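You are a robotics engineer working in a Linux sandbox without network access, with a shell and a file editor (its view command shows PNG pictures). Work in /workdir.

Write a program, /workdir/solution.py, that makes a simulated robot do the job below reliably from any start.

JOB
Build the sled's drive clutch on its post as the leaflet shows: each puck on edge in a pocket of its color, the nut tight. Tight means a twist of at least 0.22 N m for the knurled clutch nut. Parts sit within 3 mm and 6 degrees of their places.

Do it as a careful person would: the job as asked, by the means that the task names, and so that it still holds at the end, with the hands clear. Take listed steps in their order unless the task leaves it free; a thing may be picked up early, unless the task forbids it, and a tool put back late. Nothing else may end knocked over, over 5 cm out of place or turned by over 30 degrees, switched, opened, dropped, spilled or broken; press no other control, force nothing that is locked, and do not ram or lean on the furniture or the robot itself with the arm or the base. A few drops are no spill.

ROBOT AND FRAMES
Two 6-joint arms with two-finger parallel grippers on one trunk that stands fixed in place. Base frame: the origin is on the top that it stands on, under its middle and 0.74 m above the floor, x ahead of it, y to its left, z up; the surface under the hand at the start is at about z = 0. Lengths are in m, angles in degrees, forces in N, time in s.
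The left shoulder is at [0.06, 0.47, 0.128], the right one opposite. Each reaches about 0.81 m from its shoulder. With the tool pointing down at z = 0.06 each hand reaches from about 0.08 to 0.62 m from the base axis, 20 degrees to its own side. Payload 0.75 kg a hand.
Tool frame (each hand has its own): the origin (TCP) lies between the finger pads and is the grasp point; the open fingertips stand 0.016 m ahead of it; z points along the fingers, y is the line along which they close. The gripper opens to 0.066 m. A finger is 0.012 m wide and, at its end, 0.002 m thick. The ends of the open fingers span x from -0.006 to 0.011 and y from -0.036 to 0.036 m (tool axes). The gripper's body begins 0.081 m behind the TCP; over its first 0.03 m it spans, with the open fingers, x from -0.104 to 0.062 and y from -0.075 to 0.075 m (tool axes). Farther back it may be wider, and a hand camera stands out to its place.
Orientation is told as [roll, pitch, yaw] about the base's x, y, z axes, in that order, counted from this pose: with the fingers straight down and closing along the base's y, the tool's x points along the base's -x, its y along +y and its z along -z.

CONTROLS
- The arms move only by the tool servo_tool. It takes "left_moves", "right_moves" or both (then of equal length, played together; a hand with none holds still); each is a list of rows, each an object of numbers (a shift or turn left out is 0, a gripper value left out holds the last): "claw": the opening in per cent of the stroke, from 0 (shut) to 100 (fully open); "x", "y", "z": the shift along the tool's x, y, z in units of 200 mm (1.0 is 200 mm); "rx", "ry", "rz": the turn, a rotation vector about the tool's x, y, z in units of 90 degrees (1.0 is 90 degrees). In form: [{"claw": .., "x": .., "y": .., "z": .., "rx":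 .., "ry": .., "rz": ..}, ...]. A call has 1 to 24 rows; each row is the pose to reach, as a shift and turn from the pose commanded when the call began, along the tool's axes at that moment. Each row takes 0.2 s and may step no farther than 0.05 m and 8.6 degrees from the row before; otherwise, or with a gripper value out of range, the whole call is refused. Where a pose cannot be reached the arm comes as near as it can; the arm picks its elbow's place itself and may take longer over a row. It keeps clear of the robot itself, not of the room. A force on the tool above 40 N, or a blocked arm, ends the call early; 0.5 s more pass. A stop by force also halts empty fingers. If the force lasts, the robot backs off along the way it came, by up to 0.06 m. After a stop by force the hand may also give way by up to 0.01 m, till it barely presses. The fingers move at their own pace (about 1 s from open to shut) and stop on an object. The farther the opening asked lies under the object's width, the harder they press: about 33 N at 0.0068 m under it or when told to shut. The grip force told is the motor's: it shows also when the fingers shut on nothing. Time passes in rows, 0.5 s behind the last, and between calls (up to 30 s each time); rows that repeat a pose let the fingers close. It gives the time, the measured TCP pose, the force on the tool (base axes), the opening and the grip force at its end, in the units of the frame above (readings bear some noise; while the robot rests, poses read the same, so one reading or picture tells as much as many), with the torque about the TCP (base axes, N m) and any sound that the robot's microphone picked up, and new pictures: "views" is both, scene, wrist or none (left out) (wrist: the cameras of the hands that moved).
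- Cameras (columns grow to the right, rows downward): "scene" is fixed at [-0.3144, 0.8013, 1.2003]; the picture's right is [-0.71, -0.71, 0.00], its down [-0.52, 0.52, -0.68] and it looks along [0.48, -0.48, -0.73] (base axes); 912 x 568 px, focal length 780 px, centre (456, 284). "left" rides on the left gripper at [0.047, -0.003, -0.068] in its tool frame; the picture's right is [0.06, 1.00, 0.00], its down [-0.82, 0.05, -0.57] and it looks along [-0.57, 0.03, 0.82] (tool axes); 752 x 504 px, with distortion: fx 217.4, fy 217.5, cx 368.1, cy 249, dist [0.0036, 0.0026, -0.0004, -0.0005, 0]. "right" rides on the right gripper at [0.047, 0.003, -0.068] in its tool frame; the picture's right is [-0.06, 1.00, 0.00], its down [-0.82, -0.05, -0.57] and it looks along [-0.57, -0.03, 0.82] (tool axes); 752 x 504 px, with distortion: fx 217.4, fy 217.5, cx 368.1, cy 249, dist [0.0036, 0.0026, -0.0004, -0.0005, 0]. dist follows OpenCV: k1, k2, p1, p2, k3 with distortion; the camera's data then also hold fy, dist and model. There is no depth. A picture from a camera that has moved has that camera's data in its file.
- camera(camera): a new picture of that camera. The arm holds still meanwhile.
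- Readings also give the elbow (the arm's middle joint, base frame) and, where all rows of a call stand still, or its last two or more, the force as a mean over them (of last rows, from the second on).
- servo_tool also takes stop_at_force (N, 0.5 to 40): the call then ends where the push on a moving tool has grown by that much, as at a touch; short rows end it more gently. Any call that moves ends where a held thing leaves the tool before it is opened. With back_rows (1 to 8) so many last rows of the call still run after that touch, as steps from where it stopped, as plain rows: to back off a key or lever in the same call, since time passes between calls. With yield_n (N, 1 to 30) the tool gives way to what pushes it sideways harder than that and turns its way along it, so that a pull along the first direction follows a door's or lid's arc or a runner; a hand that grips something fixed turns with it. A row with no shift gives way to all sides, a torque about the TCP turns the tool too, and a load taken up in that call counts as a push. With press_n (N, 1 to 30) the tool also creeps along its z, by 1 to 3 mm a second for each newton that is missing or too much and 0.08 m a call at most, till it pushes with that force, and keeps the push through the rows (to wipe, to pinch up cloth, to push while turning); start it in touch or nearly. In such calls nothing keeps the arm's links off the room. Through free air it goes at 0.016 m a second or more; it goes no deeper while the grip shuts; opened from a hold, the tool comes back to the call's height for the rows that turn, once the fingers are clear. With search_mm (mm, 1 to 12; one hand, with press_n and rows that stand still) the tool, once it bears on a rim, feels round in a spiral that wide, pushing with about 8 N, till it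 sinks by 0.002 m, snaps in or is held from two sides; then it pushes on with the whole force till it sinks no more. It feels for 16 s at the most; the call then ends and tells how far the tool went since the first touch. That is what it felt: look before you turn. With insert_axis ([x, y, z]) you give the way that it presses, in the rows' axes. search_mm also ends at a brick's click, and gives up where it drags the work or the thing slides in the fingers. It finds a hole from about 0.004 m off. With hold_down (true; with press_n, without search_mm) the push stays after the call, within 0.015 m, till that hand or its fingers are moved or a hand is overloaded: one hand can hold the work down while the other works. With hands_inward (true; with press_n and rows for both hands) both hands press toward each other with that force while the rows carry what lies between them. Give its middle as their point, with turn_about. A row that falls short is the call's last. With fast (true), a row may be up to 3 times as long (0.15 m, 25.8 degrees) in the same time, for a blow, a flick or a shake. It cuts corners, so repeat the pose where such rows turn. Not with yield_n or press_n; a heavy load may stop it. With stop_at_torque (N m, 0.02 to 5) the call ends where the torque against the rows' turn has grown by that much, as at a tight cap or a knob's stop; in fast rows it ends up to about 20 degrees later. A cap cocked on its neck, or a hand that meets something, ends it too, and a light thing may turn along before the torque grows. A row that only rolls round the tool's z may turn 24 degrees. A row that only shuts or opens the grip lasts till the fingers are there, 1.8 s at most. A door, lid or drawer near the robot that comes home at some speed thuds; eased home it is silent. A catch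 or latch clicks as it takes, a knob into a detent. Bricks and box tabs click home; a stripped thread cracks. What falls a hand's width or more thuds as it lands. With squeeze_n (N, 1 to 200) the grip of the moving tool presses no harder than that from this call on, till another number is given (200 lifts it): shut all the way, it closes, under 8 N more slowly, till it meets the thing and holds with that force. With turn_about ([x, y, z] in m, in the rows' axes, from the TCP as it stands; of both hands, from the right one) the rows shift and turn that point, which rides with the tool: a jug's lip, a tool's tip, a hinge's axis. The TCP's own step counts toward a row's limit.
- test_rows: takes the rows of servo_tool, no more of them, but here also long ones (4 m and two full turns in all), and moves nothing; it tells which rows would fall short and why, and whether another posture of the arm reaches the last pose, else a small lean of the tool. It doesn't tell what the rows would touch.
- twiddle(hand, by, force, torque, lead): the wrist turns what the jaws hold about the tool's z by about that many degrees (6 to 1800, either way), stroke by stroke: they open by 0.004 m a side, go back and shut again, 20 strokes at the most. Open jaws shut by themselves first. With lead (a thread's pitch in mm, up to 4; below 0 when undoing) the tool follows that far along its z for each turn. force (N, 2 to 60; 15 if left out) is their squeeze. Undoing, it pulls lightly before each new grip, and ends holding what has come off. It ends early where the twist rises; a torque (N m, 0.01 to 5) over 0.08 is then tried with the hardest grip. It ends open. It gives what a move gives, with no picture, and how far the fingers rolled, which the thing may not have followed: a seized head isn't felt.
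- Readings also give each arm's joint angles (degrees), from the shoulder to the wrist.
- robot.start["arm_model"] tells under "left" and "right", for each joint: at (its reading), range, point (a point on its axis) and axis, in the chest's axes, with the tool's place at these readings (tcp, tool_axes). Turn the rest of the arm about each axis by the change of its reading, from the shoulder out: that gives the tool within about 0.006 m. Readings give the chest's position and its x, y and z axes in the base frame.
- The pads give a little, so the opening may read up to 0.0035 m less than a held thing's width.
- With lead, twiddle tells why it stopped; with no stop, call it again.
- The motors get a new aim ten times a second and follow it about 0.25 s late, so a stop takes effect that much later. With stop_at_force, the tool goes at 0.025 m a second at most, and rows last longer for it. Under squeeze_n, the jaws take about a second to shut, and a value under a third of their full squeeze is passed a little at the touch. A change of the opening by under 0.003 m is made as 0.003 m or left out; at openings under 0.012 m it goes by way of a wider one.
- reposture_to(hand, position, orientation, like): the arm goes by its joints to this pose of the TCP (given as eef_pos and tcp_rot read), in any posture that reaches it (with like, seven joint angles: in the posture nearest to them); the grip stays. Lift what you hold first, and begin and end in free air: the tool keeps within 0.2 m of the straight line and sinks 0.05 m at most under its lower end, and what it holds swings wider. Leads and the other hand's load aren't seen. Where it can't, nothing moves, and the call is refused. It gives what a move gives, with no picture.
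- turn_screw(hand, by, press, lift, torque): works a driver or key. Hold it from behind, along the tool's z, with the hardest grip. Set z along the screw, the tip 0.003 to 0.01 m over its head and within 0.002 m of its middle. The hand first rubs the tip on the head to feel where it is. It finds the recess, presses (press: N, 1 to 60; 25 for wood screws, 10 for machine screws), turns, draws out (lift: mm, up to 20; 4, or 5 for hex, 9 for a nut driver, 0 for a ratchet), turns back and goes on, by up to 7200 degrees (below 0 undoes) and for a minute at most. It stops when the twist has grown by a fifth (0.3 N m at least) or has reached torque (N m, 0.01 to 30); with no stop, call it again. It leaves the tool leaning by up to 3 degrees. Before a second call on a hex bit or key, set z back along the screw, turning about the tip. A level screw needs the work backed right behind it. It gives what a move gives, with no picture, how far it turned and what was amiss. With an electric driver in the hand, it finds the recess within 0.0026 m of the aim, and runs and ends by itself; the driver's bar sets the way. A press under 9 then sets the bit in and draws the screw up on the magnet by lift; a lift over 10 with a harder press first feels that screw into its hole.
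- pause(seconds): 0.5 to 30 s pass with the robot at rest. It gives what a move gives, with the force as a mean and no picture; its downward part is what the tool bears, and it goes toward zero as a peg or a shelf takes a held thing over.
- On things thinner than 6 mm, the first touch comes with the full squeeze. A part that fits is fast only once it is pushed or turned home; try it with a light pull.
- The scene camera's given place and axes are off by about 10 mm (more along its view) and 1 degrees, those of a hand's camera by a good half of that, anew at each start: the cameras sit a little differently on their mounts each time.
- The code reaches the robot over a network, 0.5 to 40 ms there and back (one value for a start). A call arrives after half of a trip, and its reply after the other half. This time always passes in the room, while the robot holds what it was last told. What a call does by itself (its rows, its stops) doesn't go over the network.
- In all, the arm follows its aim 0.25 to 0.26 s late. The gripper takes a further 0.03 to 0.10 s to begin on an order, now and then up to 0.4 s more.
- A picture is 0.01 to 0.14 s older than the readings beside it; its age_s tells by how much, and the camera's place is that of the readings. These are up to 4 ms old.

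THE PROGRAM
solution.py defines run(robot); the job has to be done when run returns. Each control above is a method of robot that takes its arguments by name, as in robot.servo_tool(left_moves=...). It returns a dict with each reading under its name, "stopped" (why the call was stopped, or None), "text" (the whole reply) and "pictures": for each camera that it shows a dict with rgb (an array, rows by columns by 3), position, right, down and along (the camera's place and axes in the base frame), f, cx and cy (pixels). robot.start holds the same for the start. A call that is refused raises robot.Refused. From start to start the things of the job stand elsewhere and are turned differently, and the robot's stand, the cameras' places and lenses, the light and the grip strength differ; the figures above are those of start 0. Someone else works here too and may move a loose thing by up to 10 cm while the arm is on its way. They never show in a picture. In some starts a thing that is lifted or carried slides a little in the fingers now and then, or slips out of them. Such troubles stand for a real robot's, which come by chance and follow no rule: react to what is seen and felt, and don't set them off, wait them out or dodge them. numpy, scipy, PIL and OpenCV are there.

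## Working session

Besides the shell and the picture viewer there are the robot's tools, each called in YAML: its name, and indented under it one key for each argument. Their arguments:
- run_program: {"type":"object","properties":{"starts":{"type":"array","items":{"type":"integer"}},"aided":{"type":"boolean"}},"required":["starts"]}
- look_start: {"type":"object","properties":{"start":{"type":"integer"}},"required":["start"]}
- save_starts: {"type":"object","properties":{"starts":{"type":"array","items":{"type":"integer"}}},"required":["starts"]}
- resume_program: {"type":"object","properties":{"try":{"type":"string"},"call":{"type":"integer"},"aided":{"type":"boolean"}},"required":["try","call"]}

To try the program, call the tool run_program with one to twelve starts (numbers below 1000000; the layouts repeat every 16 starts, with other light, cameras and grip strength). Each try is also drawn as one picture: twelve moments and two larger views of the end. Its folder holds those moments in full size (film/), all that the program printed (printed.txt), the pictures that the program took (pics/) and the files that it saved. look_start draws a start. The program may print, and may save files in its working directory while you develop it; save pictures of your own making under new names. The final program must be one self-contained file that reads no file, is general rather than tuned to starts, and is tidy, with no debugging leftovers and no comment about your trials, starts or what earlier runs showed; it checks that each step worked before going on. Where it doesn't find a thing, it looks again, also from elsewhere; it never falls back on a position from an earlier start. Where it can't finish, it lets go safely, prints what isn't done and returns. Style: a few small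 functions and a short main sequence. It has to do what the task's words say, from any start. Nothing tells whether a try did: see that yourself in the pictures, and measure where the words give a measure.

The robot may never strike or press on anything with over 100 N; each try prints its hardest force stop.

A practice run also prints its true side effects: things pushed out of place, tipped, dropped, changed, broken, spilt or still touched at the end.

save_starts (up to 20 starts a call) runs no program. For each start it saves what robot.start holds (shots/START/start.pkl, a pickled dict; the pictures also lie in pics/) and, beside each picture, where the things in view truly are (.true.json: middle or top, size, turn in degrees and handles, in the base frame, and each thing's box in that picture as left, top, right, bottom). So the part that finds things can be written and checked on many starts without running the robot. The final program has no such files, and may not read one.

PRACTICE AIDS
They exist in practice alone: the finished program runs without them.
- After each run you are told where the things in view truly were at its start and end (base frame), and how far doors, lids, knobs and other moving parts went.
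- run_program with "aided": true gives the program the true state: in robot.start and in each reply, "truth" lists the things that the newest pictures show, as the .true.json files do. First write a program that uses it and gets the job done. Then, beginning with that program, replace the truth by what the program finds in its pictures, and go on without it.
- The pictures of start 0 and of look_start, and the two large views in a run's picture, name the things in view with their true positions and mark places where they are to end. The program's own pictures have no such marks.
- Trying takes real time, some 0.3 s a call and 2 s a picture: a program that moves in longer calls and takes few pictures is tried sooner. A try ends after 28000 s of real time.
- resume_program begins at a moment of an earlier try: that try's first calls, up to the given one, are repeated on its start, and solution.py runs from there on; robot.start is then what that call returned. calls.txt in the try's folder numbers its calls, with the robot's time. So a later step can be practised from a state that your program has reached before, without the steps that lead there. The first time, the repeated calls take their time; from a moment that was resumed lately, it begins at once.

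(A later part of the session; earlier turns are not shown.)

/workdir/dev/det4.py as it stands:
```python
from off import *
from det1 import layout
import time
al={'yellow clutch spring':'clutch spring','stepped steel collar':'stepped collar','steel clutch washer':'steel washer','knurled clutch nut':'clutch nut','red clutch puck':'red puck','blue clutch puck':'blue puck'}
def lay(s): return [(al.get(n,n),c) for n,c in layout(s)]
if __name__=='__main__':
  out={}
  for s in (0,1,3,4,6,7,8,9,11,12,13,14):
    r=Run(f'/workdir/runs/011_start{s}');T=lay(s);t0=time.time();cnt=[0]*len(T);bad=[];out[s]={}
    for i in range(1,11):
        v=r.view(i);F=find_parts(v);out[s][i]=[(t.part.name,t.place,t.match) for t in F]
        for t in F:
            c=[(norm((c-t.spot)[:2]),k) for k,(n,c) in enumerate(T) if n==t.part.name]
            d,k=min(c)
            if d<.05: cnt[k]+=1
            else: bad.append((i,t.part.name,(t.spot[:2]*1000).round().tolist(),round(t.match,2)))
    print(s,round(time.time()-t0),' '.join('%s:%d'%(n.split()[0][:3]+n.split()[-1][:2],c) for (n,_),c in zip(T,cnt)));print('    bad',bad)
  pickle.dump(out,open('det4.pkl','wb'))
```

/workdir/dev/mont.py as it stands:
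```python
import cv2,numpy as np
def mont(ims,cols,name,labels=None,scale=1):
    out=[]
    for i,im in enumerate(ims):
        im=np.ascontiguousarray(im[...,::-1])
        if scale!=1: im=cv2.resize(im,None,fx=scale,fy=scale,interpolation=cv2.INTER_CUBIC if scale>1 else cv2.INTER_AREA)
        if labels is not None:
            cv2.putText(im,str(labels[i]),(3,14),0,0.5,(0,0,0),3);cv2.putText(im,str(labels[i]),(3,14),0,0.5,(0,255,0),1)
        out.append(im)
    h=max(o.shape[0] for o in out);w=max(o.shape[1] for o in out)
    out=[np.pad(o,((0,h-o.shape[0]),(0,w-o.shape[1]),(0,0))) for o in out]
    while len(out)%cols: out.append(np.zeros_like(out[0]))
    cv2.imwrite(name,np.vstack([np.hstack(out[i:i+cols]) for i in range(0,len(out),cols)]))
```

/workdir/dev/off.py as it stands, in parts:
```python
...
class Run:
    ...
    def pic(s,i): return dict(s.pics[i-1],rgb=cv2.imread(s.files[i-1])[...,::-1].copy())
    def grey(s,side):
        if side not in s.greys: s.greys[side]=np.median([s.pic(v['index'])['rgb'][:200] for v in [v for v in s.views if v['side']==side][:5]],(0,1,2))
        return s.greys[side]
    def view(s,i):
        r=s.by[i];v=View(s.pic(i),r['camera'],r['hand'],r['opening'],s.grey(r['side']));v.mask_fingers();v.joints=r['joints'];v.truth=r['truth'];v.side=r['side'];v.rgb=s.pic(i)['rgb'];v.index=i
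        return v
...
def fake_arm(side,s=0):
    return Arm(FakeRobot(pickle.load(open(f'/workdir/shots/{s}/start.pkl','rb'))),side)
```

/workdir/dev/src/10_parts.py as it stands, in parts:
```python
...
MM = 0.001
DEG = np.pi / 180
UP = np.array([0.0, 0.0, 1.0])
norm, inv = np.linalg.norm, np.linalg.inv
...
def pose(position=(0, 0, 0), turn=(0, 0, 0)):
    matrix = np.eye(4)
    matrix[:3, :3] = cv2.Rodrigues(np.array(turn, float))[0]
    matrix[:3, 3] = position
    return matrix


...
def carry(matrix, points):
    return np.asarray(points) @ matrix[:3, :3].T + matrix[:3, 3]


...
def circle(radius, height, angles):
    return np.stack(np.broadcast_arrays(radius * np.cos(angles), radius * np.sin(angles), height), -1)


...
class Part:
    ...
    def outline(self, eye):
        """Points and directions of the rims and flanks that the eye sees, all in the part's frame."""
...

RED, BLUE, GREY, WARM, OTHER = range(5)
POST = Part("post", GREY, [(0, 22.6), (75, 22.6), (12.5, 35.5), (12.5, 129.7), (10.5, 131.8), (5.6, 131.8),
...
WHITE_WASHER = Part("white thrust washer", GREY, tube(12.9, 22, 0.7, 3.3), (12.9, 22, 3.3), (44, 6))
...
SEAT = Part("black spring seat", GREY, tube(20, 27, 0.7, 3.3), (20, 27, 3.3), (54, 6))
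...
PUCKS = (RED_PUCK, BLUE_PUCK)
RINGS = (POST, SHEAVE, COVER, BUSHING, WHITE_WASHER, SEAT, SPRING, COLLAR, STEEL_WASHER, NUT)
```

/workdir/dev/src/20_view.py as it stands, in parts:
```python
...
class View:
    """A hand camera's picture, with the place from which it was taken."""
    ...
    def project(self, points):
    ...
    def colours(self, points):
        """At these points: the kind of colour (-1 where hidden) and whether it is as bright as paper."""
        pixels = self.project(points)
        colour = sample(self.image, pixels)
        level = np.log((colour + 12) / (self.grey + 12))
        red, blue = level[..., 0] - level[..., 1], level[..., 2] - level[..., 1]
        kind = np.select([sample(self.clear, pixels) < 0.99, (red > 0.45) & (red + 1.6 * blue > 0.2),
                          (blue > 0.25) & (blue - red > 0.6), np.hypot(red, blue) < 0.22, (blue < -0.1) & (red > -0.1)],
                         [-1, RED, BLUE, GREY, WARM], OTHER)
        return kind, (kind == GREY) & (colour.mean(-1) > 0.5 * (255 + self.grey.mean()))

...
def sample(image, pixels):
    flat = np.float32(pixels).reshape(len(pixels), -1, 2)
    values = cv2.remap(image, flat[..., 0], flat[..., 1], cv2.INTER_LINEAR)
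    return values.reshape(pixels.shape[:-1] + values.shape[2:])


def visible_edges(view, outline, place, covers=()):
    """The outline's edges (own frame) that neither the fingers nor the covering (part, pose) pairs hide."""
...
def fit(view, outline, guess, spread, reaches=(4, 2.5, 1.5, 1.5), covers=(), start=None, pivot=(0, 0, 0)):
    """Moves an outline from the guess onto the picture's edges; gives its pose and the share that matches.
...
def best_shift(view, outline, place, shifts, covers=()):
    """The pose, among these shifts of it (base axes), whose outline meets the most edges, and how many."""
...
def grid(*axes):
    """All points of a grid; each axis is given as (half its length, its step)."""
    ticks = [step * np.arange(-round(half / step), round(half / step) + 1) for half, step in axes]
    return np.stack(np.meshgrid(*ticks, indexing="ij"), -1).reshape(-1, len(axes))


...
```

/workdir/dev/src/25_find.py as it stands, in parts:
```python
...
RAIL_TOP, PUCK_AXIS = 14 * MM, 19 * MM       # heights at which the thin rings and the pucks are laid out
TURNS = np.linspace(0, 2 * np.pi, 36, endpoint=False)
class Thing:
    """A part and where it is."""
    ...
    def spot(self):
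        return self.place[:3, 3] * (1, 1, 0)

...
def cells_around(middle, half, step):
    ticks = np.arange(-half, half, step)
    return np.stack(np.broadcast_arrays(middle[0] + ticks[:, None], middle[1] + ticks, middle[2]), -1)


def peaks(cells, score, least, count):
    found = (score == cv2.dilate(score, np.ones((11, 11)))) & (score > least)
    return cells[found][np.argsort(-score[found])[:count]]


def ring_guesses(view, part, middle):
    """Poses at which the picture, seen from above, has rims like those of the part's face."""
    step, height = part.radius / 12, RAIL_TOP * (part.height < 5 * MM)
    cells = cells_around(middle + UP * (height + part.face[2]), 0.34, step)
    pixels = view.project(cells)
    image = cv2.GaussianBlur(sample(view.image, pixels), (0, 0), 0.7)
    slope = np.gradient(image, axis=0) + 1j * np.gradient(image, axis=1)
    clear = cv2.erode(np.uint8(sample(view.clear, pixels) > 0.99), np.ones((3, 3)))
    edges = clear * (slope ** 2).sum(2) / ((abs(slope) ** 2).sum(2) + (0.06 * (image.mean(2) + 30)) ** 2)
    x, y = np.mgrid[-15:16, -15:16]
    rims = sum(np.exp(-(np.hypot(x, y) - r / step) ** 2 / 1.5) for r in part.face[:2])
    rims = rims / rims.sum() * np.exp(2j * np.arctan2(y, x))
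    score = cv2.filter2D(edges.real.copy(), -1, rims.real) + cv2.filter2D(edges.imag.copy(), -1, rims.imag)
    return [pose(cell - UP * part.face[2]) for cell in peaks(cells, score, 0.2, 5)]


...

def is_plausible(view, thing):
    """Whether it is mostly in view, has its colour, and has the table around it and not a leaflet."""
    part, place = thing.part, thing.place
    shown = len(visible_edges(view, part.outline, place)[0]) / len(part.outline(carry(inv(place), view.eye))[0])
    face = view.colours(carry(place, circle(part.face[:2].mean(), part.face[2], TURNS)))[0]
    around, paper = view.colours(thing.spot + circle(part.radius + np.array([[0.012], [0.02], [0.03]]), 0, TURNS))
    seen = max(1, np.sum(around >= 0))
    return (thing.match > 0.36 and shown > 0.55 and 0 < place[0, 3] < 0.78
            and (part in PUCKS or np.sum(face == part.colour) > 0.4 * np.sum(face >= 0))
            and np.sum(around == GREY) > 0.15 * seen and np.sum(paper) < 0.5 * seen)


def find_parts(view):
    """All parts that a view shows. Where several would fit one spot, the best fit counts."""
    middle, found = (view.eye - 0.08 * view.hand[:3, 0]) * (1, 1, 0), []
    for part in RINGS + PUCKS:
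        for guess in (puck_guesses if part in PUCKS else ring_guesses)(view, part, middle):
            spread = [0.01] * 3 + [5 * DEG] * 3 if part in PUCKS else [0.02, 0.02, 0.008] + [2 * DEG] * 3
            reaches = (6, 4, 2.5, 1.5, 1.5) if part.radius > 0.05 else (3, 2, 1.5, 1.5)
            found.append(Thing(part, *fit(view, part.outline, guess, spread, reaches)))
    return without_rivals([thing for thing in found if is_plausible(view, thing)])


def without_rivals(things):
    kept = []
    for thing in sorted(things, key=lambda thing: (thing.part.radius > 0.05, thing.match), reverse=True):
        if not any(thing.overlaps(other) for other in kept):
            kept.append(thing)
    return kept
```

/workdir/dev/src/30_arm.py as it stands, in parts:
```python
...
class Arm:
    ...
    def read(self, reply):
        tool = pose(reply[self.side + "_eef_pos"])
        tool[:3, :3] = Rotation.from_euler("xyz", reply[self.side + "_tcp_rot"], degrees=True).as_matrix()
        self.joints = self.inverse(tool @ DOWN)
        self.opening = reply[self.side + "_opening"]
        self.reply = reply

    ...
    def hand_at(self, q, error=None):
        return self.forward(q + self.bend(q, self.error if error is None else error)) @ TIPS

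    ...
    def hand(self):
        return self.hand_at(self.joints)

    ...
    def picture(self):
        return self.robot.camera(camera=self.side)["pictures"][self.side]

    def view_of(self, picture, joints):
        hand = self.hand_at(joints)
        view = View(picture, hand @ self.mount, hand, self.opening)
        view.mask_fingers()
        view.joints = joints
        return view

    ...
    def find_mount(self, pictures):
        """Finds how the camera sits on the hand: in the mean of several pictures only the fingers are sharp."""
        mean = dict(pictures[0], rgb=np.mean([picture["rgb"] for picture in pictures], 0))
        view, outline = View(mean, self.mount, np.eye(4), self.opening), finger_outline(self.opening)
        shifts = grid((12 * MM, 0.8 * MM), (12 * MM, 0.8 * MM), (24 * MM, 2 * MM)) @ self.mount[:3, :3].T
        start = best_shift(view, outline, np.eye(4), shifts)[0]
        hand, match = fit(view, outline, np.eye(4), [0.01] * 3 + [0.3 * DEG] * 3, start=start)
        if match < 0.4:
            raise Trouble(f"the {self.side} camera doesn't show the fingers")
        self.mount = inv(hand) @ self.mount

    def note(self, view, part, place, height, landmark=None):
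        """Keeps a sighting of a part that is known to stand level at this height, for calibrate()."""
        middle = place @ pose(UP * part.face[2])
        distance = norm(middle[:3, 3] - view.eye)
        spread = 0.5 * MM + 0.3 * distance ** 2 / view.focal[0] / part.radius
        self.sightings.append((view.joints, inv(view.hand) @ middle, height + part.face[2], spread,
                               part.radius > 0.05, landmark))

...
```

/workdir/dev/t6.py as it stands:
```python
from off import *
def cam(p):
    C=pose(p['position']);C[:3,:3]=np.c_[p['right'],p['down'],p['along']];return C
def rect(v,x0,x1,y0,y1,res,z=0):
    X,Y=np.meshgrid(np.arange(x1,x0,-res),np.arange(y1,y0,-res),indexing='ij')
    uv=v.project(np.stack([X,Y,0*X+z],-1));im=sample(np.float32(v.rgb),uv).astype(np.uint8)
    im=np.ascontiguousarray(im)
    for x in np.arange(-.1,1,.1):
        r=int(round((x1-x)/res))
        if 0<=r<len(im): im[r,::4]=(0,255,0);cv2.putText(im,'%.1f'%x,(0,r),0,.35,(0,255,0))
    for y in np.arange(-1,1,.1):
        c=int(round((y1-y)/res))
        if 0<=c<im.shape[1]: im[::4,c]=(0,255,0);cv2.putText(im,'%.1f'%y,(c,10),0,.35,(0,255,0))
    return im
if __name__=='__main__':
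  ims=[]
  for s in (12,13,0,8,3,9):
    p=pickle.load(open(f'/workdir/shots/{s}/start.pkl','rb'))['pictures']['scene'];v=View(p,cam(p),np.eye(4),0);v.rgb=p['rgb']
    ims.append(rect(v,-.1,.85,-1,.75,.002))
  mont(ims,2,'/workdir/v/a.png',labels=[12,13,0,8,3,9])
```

```bash
cd /workdir/dev; python3 - <<'E'
p='src/25_find.py';s=open(p).read()
s=s.replace('''    return [pose(cell - UP * part.face[2]) for cell in peaks(cells, score, 0.2, 5)]
''','''    return [pose(cell - UP * part.face[2]) for cell in peaks(cells, score, 0.18, 5)]
''')
i=s.index('def is_plausible');j=s.index('def without_rivals')
s=s[:i]+'''def is_plausible(view, thing):
    """Whether it is near and mostly in view, has its colour, and has the table around it and not a leaflet."""
    part, place = thing.part, thing.place
    shown = len(visible_edges(view, part.outline, place)[0]) / len(part.outline(carry(inv(place), view.eye))[0])
    face = view.colours(carry(place, circle(part.face[:2].mean(), part.face[2], TURNS)))[0]
    around, paper = view.colours(thing.spot + circle(part.radius + np.array([[0.012], [0.02], [0.03]]), 0, TURNS))
    seen = max(1, np.sum(around >= 0))
    return (thing.match > 0.33 and shown > 0.5 and norm(thing.spot - view.eye) < 0.46 + part.radius
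            and (part in PUCKS or np.sum(face == part.colour) > 0.4 * np.sum(face >= 0))
            and np.sum(around == GREY) > 0.15 * seen and np.sum(paper) < 0.5 * seen
            and np.sum(around == OTHER) < 0.1 * seen)


def measure(view, part, guess, doubt, rise=None, covers=()):
    """Searches around a guess that may be off by the doubt (by rise in height), then fits the outline."""
    rise = doubt / 2 if rise is None else rise
    step = max(1.3 * norm(guess[:3, 3] - view.eye) / view.focal[0], doubt / 14)
    shifts = grid((doubt, step), (doubt, step), (rise, 3 * step))
    start = best_shift(view, part.outline, guess, shifts, covers)[0]
    spread = [doubt] * 3 + [5 * DEG] * 3 if part in PUCKS else [doubt, doubt, rise / 3 + 0.5 * MM] + [rise * 2] * 3
    return Thing(part, *fit(view, part.outline, guess, spread, covers=covers, start=start))


def find_parts(view, rise):
    """All parts that a view shows. Where several would fit one spot, the best fit counts."""
    middle, found = (view.eye - 0.08 * view.hand[:3, 0]) * (1, 1, 0), []
    for part in RINGS + PUCKS:
        for guess in (puck_guesses if part in PUCKS else ring_guesses)(view, part, middle):
            found.append(measure(view, part, guess, rise + 4 * MM, rise))
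    return without_rivals([thing for thing in found if is_plausible(view, thing)])


'''+s[j:]
open(p,'w').write(s)
p='src/30_arm.py';s=open(p).read()
s=s.replace("view = View(picture, hand @ self.mount, hand, self.opening)\n","view = View(picture, hand @ self.mount, hand, self.opening, self.grey)\n")
s=s.replace('''        self.mount = inv(hand) @ self.mount
''','''        self.mount = inv(hand) @ self.mount
        self.grey = np.median([picture["rgb"][:200] for picture in pictures], (0, 1, 2))   # mostly the table
''')
i=s.index('    def note(')
s=s[:i]+'''    def note(self, view, thing, height, landmark=None):
        """Keeps a sighting of a thing that is known to stand level at this height, for calibrate()."""
        part = thing.part
        middle = thing.place @ pose(UP * part.face[2])
        spread = 0.5 * MM + 0.3 * norm(middle[:3, 3] - view.eye) ** 2 / view.focal[0] / part.radius
        self.sightings.append((view.joints, inv(view.hand) @ middle, height + part.face[2], spread,
                               part.radius > 0.05, landmark))

    def calibrate(self, known=()):
        """Finds the joint errors by which sighted things stand level, at their heights, and stay in one place."""
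        def misfit(error):
            rows, landmarks = [error / (np.array([1, 1.5, 1.5, 1.5, 1.5, 1.5, 0.7, 0.7]) * DEG)], {}
            for joints, seen, height, spread, wide, landmark in self.sightings:
                place = self.hand_at(joints, error) @ seen
                rows.append(np.r_[(place[2, 3] - height) / spread, wide * place[:2, 2] / (spread * 8)])
                if landmark:
                    landmarks.setdefault(landmark, []).append((*place[:2, 3], 1 / spread))
            for landmark, places in landmarks.items():
                places = np.array(places)
                middle = known[landmark][:2] if landmark in known else np.average(places[:, :2], 0, places[:, 2] ** 2)
                rows.append(((places[:, :2] - middle) * places[:, 2:]).ravel())
            return np.concatenate(rows)
        self.error = least_squares(misfit, self.error, loss="soft_l1", x_scale=DEG, max_nfev=25).x
'''
open(p,'w').write(s)
E
cat > det5.py <<'E'
from off import *
from det4 import lay
import time
def arms_of(r):
    out=[]
    for side in ('left','right'):
        a=fake_arm(side);V=[v for v in r.views if v['side']==side][:5];a.mount=inv(V[0]['hand'])@V[0]['camera'];a.opening=V[0]['opening'];a.grey=r.grey(side)
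        out.append((a,[(r.pic(v['index']),v['joints']) for v in V]))
    return out
if __name__=='__main__':
  out={}
  for s in (0,1,3,4,6,7,8,9,11,12,13,14)[int(sys.argv[1])::2]:
    r=Run(f'/workdir/runs/011_start{s}');T=lay(s);t0=time.time();cnt=[0]*len(T);bad=[];errs=[];known={}
    for a,shots in arms_of(r):
      for rise,least in ((.024,.55),(.009,.45),(.006,.45)):
        a.sightings=[];F=[]
        for sh in shots:
            v=a.view_of(*sh)
            for t in find_parts(v,rise):
                F.append((v,t))
                if t.match>least and t.part not in PUCKS: a.note(v,t,RAIL_TOP*(t.part.height<.005),t.part is not SEAT and t.part)
        a.calibrate(known)
      G=[Thing(t.part,a.hand_at(v.joints)@inv(v.hand)@t.place,t.match) for v,t in F]
      for p in RINGS:
          S=[t.spot for t in G if t.part is p and t.match>.55]
          if len(S)>0 and p is not SEAT and p not in known: known[p]=np.median(S,0)
      print('  ',a.side,a.error/DEG,len(a.sightings))
      e=[]
      for t in G:
            d,k=min((norm((c-t.spot)[:2]),k) for k,(n,c) in enumerate(T) if n==t.part.name)
            if d<.035: cnt[k]+=1;e.append(d)
            else: bad.append((t.part.name,(t.spot[:2]*1000).round().tolist(),round(t.match,2)))
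      errs.append(np.percentile(e,(50,90))*1000)
    print(s,round(time.time()-t0),' '.join('%s:%d'%(n.split()[0][:3]+n.split()[-1][:2],c) for (n,_),c in zip(T,cnt)),errs);print('    bad',[b for b in bad if 'puck' not in b[0]],sum('puck' in b[0] for b in bad),flush=True)
E
export OMP_NUM_THREADS=1 OPENBLAS_NUM_THREADS=1; (python3 det5.py 0 > /tmp/o0 2>&1 &  python3 det5.py 1 > /tmp/o1 2>&1; wait); cat /tmp/o0 /tmp/o1
```

```text
   left [-0.    0.14 -0.34  1.61  1.36 -1.79  0.03 -0.07] 15
   right [ 0.59 -0.31  0.21 -2.59  0.33 -1.71 -0.06  0.05] 18
0 72 brobu:2 whiwa:3 slish:2 blase:2 blase:4 clusp:4 redpu:2 blupu:3 redpu:2 blupu:3 redpu:5 blupu:3 steco:4 cluco:3 stewa:3 clunu:4 pospo:2 [array([2.96, 5.62]), array([3.66, 6.99])]
    bad [('stepped collar', [453.0, 48.0], 0.42), ('steel washer', [463.0, -429.0], 0.52)] 5
   left [ 0.   -0.08 -0.12  2.69  1.04  0.16  0.04 -0.03] 13
   right [ 0.52  0.71 -0.04  0.25 -0.44 -2.55  0.12 -0.01] 17
3 71 brobu:2 whiwa:3 slish:1 blase:2 blase:4 clusp:3 redpu:2 blupu:3 redpu:2 blupu:3 redpu:4 blupu:3 steco:4 cluco:1 stewa:3 clunu:3 pospo:2 [array([6.13, 8.16]), array([21.24, 24.28])]
    bad [('white thrust washer', [482.0, -416.0], 0.69), ('white thrust washer', [492.0, -415.0], 0.79)] 9
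   left [ 0.    0.05 -0.39  2.04 -2.84  2.53  0.07 -0.08] 15
   right [ 0.38  0.97 -0.7  -3.52 -1.53 -3.9   0.11 -0.14] 16
6 76 brobu:4 whiwa:3 slish:1 blase:2 blase:4 clusp:1 redpu:4 blupu:5 redpu:4 blupu:5 redpu:5 blupu:3 steco:3 cluco:2 stewa:4 clunu:3 pospo:2 [array([16.52, 19.14]), array([13.45, 18.87])]
    bad [('white thrust washer', [389.0, 247.0], 0.36), ('steel washer', [508.0, -413.0], 0.38), ('clutch nut', [433.0, -98.0], 0.46), ('white thrust washer', [431.0, -16.0], 0.36), ('white thrust washer', [379.0, -428.0], 0.69), ('white thrust washer', [513.0, -415.0], 0.36)] 2
   left [ 0.    0.27 -0.63 -1.91 -0.76 -4.51 -0.06 -0.13] 18
   right [-0.31 -0.31 -0.91  4.54 -0.45  1.45  0.17 -0.17] 17
8 74 brobu:4 whiwa:3 slish:2 blase:3 blase:4 clusp:3 redpu:2 blupu:4 redpu:3 blupu:4 redpu:6 blupu:4 steco:2 cluco:2 stewa:4 clunu:2 pospo:3 [array([ 7.69, 11.25]), array([ 8.86, 16.55])]
    bad [('black spring seat', [364.0, 446.0], 0.49), ('clutch spring', [669.0, 120.0], 0.34), ('white thrust washer', [510.0, -37.0], 0.5), ('black spring seat', [619.0, -410.0], 0.42), ('white thrust washer', [494.0, -426.0], 0.78)] 7
   left [-0.    0.37 -0.4  -1.7   0.15  2.55 -0.28 -0.09] 18
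   right [ 0.34  0.3  -0.58 -3.48 -0.51  1.39  0.01 -0.12] 20
11 78 brobu:3 whiwa:2 slish:3 blase:5 blase:4 clusp:5 redpu:4 blupu:3 redpu:4 blupu:3 redpu:3 blupu:3 steco:2 cluco:4 stewa:4 clunu:3 pospo:3 [array([6.44, 9.77]), array([6.67, 9.36])]
    bad [('bronze bushing', [399.0, 151.0], 0.34), ('steel washer', [428.0, -77.0], 0.45)] 2
   left [ 0.    0.24 -0.43 -1.06 -0.68  1.08  0.02 -0.09] 10
   right [-1.07 -0.55  0.27  0.39  1.44  2.24  0.03  0.06] 23
13 73 brobu:1 whiwa:5 slish:2 blase:4 blase:5 clusp:2 redpu:5 blupu:3 redpu:4 blupu:3 redpu:3 blupu:2 steco:1 cluco:3 stewa:3 clunu:4 pospo:2 [array([5.22, 7.71]), array([5.16, 7.88])]
    bad [('steel washer', [582.0, 152.0], 0.52), ('clutch nut', [569.0, -143.0], 0.34)] 3
   left [-0.    0.01 -0.16 -2.48  2.16 -1.06 -0.21 -0.03] 14
   right [ 2.06 -0.65 -0.31 -2.67 -0.85 -1.76  0.02 -0.07] 21
1 75 brobu:2 whiwa:5 slish:3 blase:4 blase:4 clusp:5 redpu:5 blupu:4 redpu:5 blupu:3 redpu:3 blupu:2 steco:1 cluco:2 stewa:4 clunu:3 pospo:2 [array([14.06, 20.51]), array([15.61, 20.37])]
    bad [('bronze bushing', [545.0, -92.0], 0.4), ('steel washer', [455.0, -148.0], 0.47)] 1
   left [ 0.    0.13 -0.35  0.3  -0.6  -0.83  0.05 -0.07] 18
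   right [-0.18 -0.14 -0.35  1.25 -1.38  0.72  0.07 -0.07] 17
4 75 brobu:2 whiwa:3 slish:3 blase:4 blase:4 clusp:4 redpu:3 blupu:5 redpu:5 blupu:3 redpu:5 blupu:3 steco:2 cluco:3 stewa:5 clunu:1 pospo:3 [array([4.98, 6.61]), array([ 5.84, 10.07])]
    bad [('steel washer', [577.0, 282.0], 0.47), ('stepped collar', [223.0, 247.0], 0.35), ('white thrust washer', [418.0, -486.0], 0.67)] 4
   left [ 0.48  0.23 -0.42 -2.17 -1.58  3.77 -0.05 -0.09] 19
   right [-0.4  -0.03 -0.69  1.94 -1.75  2.57  0.24 -0.14] 18
7 69 brobu:4 whiwa:3 slish:1 blase:2 blase:4 clusp:3 redpu:4 blupu:4 redpu:3 blupu:5 redpu:3 blupu:4 steco:3 cluco:2 stewa:4 clunu:5 pospo:2 [array([ 9.11, 10.59]), array([11.75, 19.24])]
    bad [('steel washer', [589.0, 318.0], 0.47), ('white thrust washer', [429.0, -374.0], 0.74), ('white thrust washer', [437.0, -398.0], 0.62), ('white thrust washer', [438.0, -369.0], 0.78), ('black spring seat', [571.0, -349.0], 0.44)] 3
   left [ 0.    0.03 -0.38  2.59  0.09  0.81  0.2  -0.08] 10
   right [ 0.39  0.6  -0.49 -2.4  -0.41 -1.79  0.03 -0.1 ] 23
9 76 brobu:2 whiwa:5 slish:1 blase:4 blase:4 clusp:2 redpu:5 blupu:4 redpu:5 blupu:2 redpu:3 blupu:1 steco:2 cluco:4 stewa:4 clunu:2 pospo:2 [array([10.08, 12.92]), array([ 8.26, 10.39])]
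    bad [('white thrust washer', [515.0, -194.0], 0.37), ('white thrust washer', [431.0, -120.0], 0.52)] 2
   left [ 0.    0.16 -0.47  0.06  0.04 -0.46 -0.08 -0.1 ] 14
   right [-0.15 -0.08 -0.21 -1.65  0.07 -0.08 -0.06 -0.04] 19
12 69 brobu:4 whiwa:4 slish:3 blase:3 blase:3 clusp:3 redpu:4 blupu:4 redpu:5 blupu:3 redpu:3 blupu:1 steco:0 cluco:2 stewa:4 clunu:5 pospo:1 [array([4.58, 7.64]), array([4.3 , 5.76])]
    bad [('steel washer', [469.0, -545.0], 0.41), ('white thrust washer', [524.0, -208.0], 0.47)] 0
   left [ 0.    0.06 -0.23 -2.79 -0.22 -1.54 -0.03 -0.05] 21
   right [ 0.01 -1.11  0.08 -0.23  0.88  0.79 -0.07  0.02] 13
14 67 brobu:3 whiwa:3 slish:1 blase:3 blase:4 clusp:3 redpu:2 blupu:4 redpu:2 blupu:3 redpu:4 blupu:3 steco:3 cluco:3 stewa:3 clunu:4 pospo:3 [array([ 9.09, 12.51]), array([11.11, 14.4 ])]
    bad [('white thrust washer', [253.0, 502.0], 0.38), ('steel washer', [458.0, -433.0], 0.51)] 6
```

```bash
cd /workdir/dev; python3 - <<'E'
p='src/25_find.py';s=open(p).read()
i=s.index('def is_plausible');j=s.index('def without_rivals')
s=s[:i]+'''def is_plausible(view, thing):
    """Whether it is near and mostly in view, has its colour, and has the table around it and not a leaflet."""
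    part, place = thing.part, thing.place
    shown = len(visible_edges(view, part.outline, place)[0]) / len(part.outline(carry(inv(place), view.eye))[0])
    face = view.colours(carry(place, circle(part.face[:2].mean(), part.face[2], TURNS)))[0]
    around, paper = view.colours(thing.spot + circle(part.radius + np.array([[0.012], [0.02], [0.03]]), 0, TURNS))
    seen = max(1, np.sum(around >= 0))
    return (thing.match > 0.33 and shown > 0.5 and norm(thing.spot - view.eye) < 0.46 + part.radius
            and (part in PUCKS or np.sum(face == part.colour) > 0.4 * np.sum(face >= 0))
            and np.sum(around == GREY) > 0.15 * seen and np.sum(paper) < 0.5 * seen)


def measure(view, part, guess, doubt, rise, covers=()):
    """Searches around a guess that may be off by the doubt, and by the rise in height; then fits the outline."""
    step = max(1.3 * norm(guess[:3, 3] - view.eye) / view.focal[0], doubt / 16)
    shifts = grid((doubt, step), (doubt, step), (min(rise, doubt), 3 * step))
    start = best_shift(view, part.outline, guess, shifts, covers)[0]
    spread = [doubt] * 3 + [5 * DEG] * 3 if part in PUCKS else [0.02, 0.02, rise / 3] + [2 * rise] * 3
    return Thing(part, *fit(view, part.outline, guess, spread, covers=covers, start=start))


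def find_parts(view, parts, rise):
    """The parts that a view shows. Where several would fit one spot, the best fit counts."""
    middle, found = (view.eye - 0.08 * view.hand[:3, 0]) * (1, 1, 0), []
    for part in parts:
        for guess in (puck_guesses if part in PUCKS else ring_guesses)(view, part, middle):
            found.append(measure(view, part, guess, 0.3 * part.radius, rise))
    return without_rivals([thing for thing in found if is_plausible(view, thing)])


'''+s[j:]+'''

def map_table(views):
    """Cells of the table that are the foot of a leaflet, teal (the idler's parts), or wood (rack and rail)."""
    cells = cells_around(np.array([0.4, 0, 0]), 0.8, 4 * MM)[100:300]
    votes, total = np.zeros((3,) + cells.shape[:2]), 1e-9
    for view in views:
        kind, light = view.colours(cells)[0], np.log(sample(view.image, view.project(cells)).mean(2) + 12)
        weight = cv2.erode(np.uint8(kind >= 0), np.ones((7, 7))) / norm(cells - view.eye, axis=2) ** 4
        brighter = (np.roll(light, -1, 0) - np.roll(light, 1, 0) > 0.08) & (np.roll(kind, 2, 0) == GREY)
        foot = cv2.dilate(np.uint8(brighter & (np.roll(kind, -1, 0) == GREY)), np.ones((3, 1)))
        foot = cv2.morphologyEx(foot, cv2.MORPH_OPEN, np.ones((1, 25)))
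        votes, total = votes + weight * np.stack([foot, kind == TEAL, kind == WARM]), total + weight
    return [cells[::2, ::2][(share > 0.3)[::2, ::2]] for share in votes / total]
'''
open(p,'w').write(s)
p='src/10_parts.py';s=open(p).read()
s=s.replace("RED, BLUE, GREY, WARM, OTHER = range(5)","RED, BLUE, TEAL, GREY, WARM, OTHER = range(6)")
open(p,'w').write(s)
p='src/20_view.py';s=open(p).read()
s=s.replace('''                          (blue > 0.25) & (blue - red > 0.6), np.hypot(red, blue) < 0.22, (blue < -0.1) & (red > -0.1)],
                         [-1, RED, BLUE, GREY, WARM], OTHER)''','''                          (blue > 0.25) & (blue - red > 0.6), (red < -0.14) & (blue < 0.03),
                          np.hypot(red, blue) < 0.22, blue < -0.1], [-1, RED, BLUE, TEAL, GREY, WARM], OTHER)''')
open(p,'w').write(s)
E
cat > det6.py <<'E'
from off import *
from det5 import arms_of
from t6 import rect
out={}
for s in (0,1,3,4,6,7,8,9,11,12,13,14)[int(sys.argv[1])::2]:
    r=Run(f'/workdir/runs/011_start{s}');known={};E=[]
    for a,shots in arms_of(r):
      for rise,least in ((.024,.55),(.009,.45)):
        a.sightings=[];F=[]
        for sh in shots:
            v=a.view_of(*sh)
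            for t in find_parts(v,RINGS,rise):
                F.append((v,t))
                if t.match>least: a.note(v,t,RAIL_TOP*(t.part.height<.005),t.part not in (SEAT,WHITE_WASHER) and t.part)
        a.calibrate(known)
      G=[Thing(t.part,a.hand_at(v.joints)@inv(v.hand)@t.place,t.match) for v,t in F]
      for p in RINGS:
          S=[t.spot for t in G if t.part is p and t.match>.55]
          if len(S)>0 and p is not SEAT and p not in known: known[p]=np.median(S,0)
      E.append(a.error)
    pickle.dump(E,open(f'/tmp/err{s}.pkl','wb'))
E
cat > det7.py <<'E'
from off import *
from det5 import arms_of
from t6 import rect
ims=[];S=(0,1,3,4,6,7,8,9,11,12,13,14)
for s in S:
    r=Run(f'/workdir/runs/011_start{s}');V=[]
    for (a,shots),e in zip(arms_of(r),pickle.load(open(f'/tmp/err{s}.pkl','rb'))):
        a.error=e;V+=[a.view_of(*sh) for sh in shots]
    res=.0035;X,Y=np.meshgrid(np.arange(.85,0,-res),np.arange(.75,-.85,-res),indexing='ij');C=np.stack([X,Y,0*X],-1)
    W=[(sample(v.clear,v.project(C))>.99)/norm(C-v.eye,axis=-1)**8 for v in V]
    im=np.uint8(sum(w[...,None]*sample(v.image,v.project(C)) for v,w in zip(V,W))/(sum(W)[...,None]+1e-9))
    for cells,col in zip(map_table(V),[(255,0,255),(0,255,0),(255,255,0)]):
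        for c in cells:
            i,j=int((.85-c[0])/res),int((.75-c[1])/res)
            if 0<=j<im.shape[1]-1: im[i:i+2,j:j+2]=col
    ims.append(im)
mont(ims,3,'/workdir/v/a.png',labels=S)
E
export OMP_NUM_THREADS=1 OPENBLAS_NUM_THREADS=1; time (python3 det6.py 0 &  python3 det6.py 1; wait); python3 det7.py
```

```text
real	2m44.411s
user	5m19.738s
sys	0m4.145s
```

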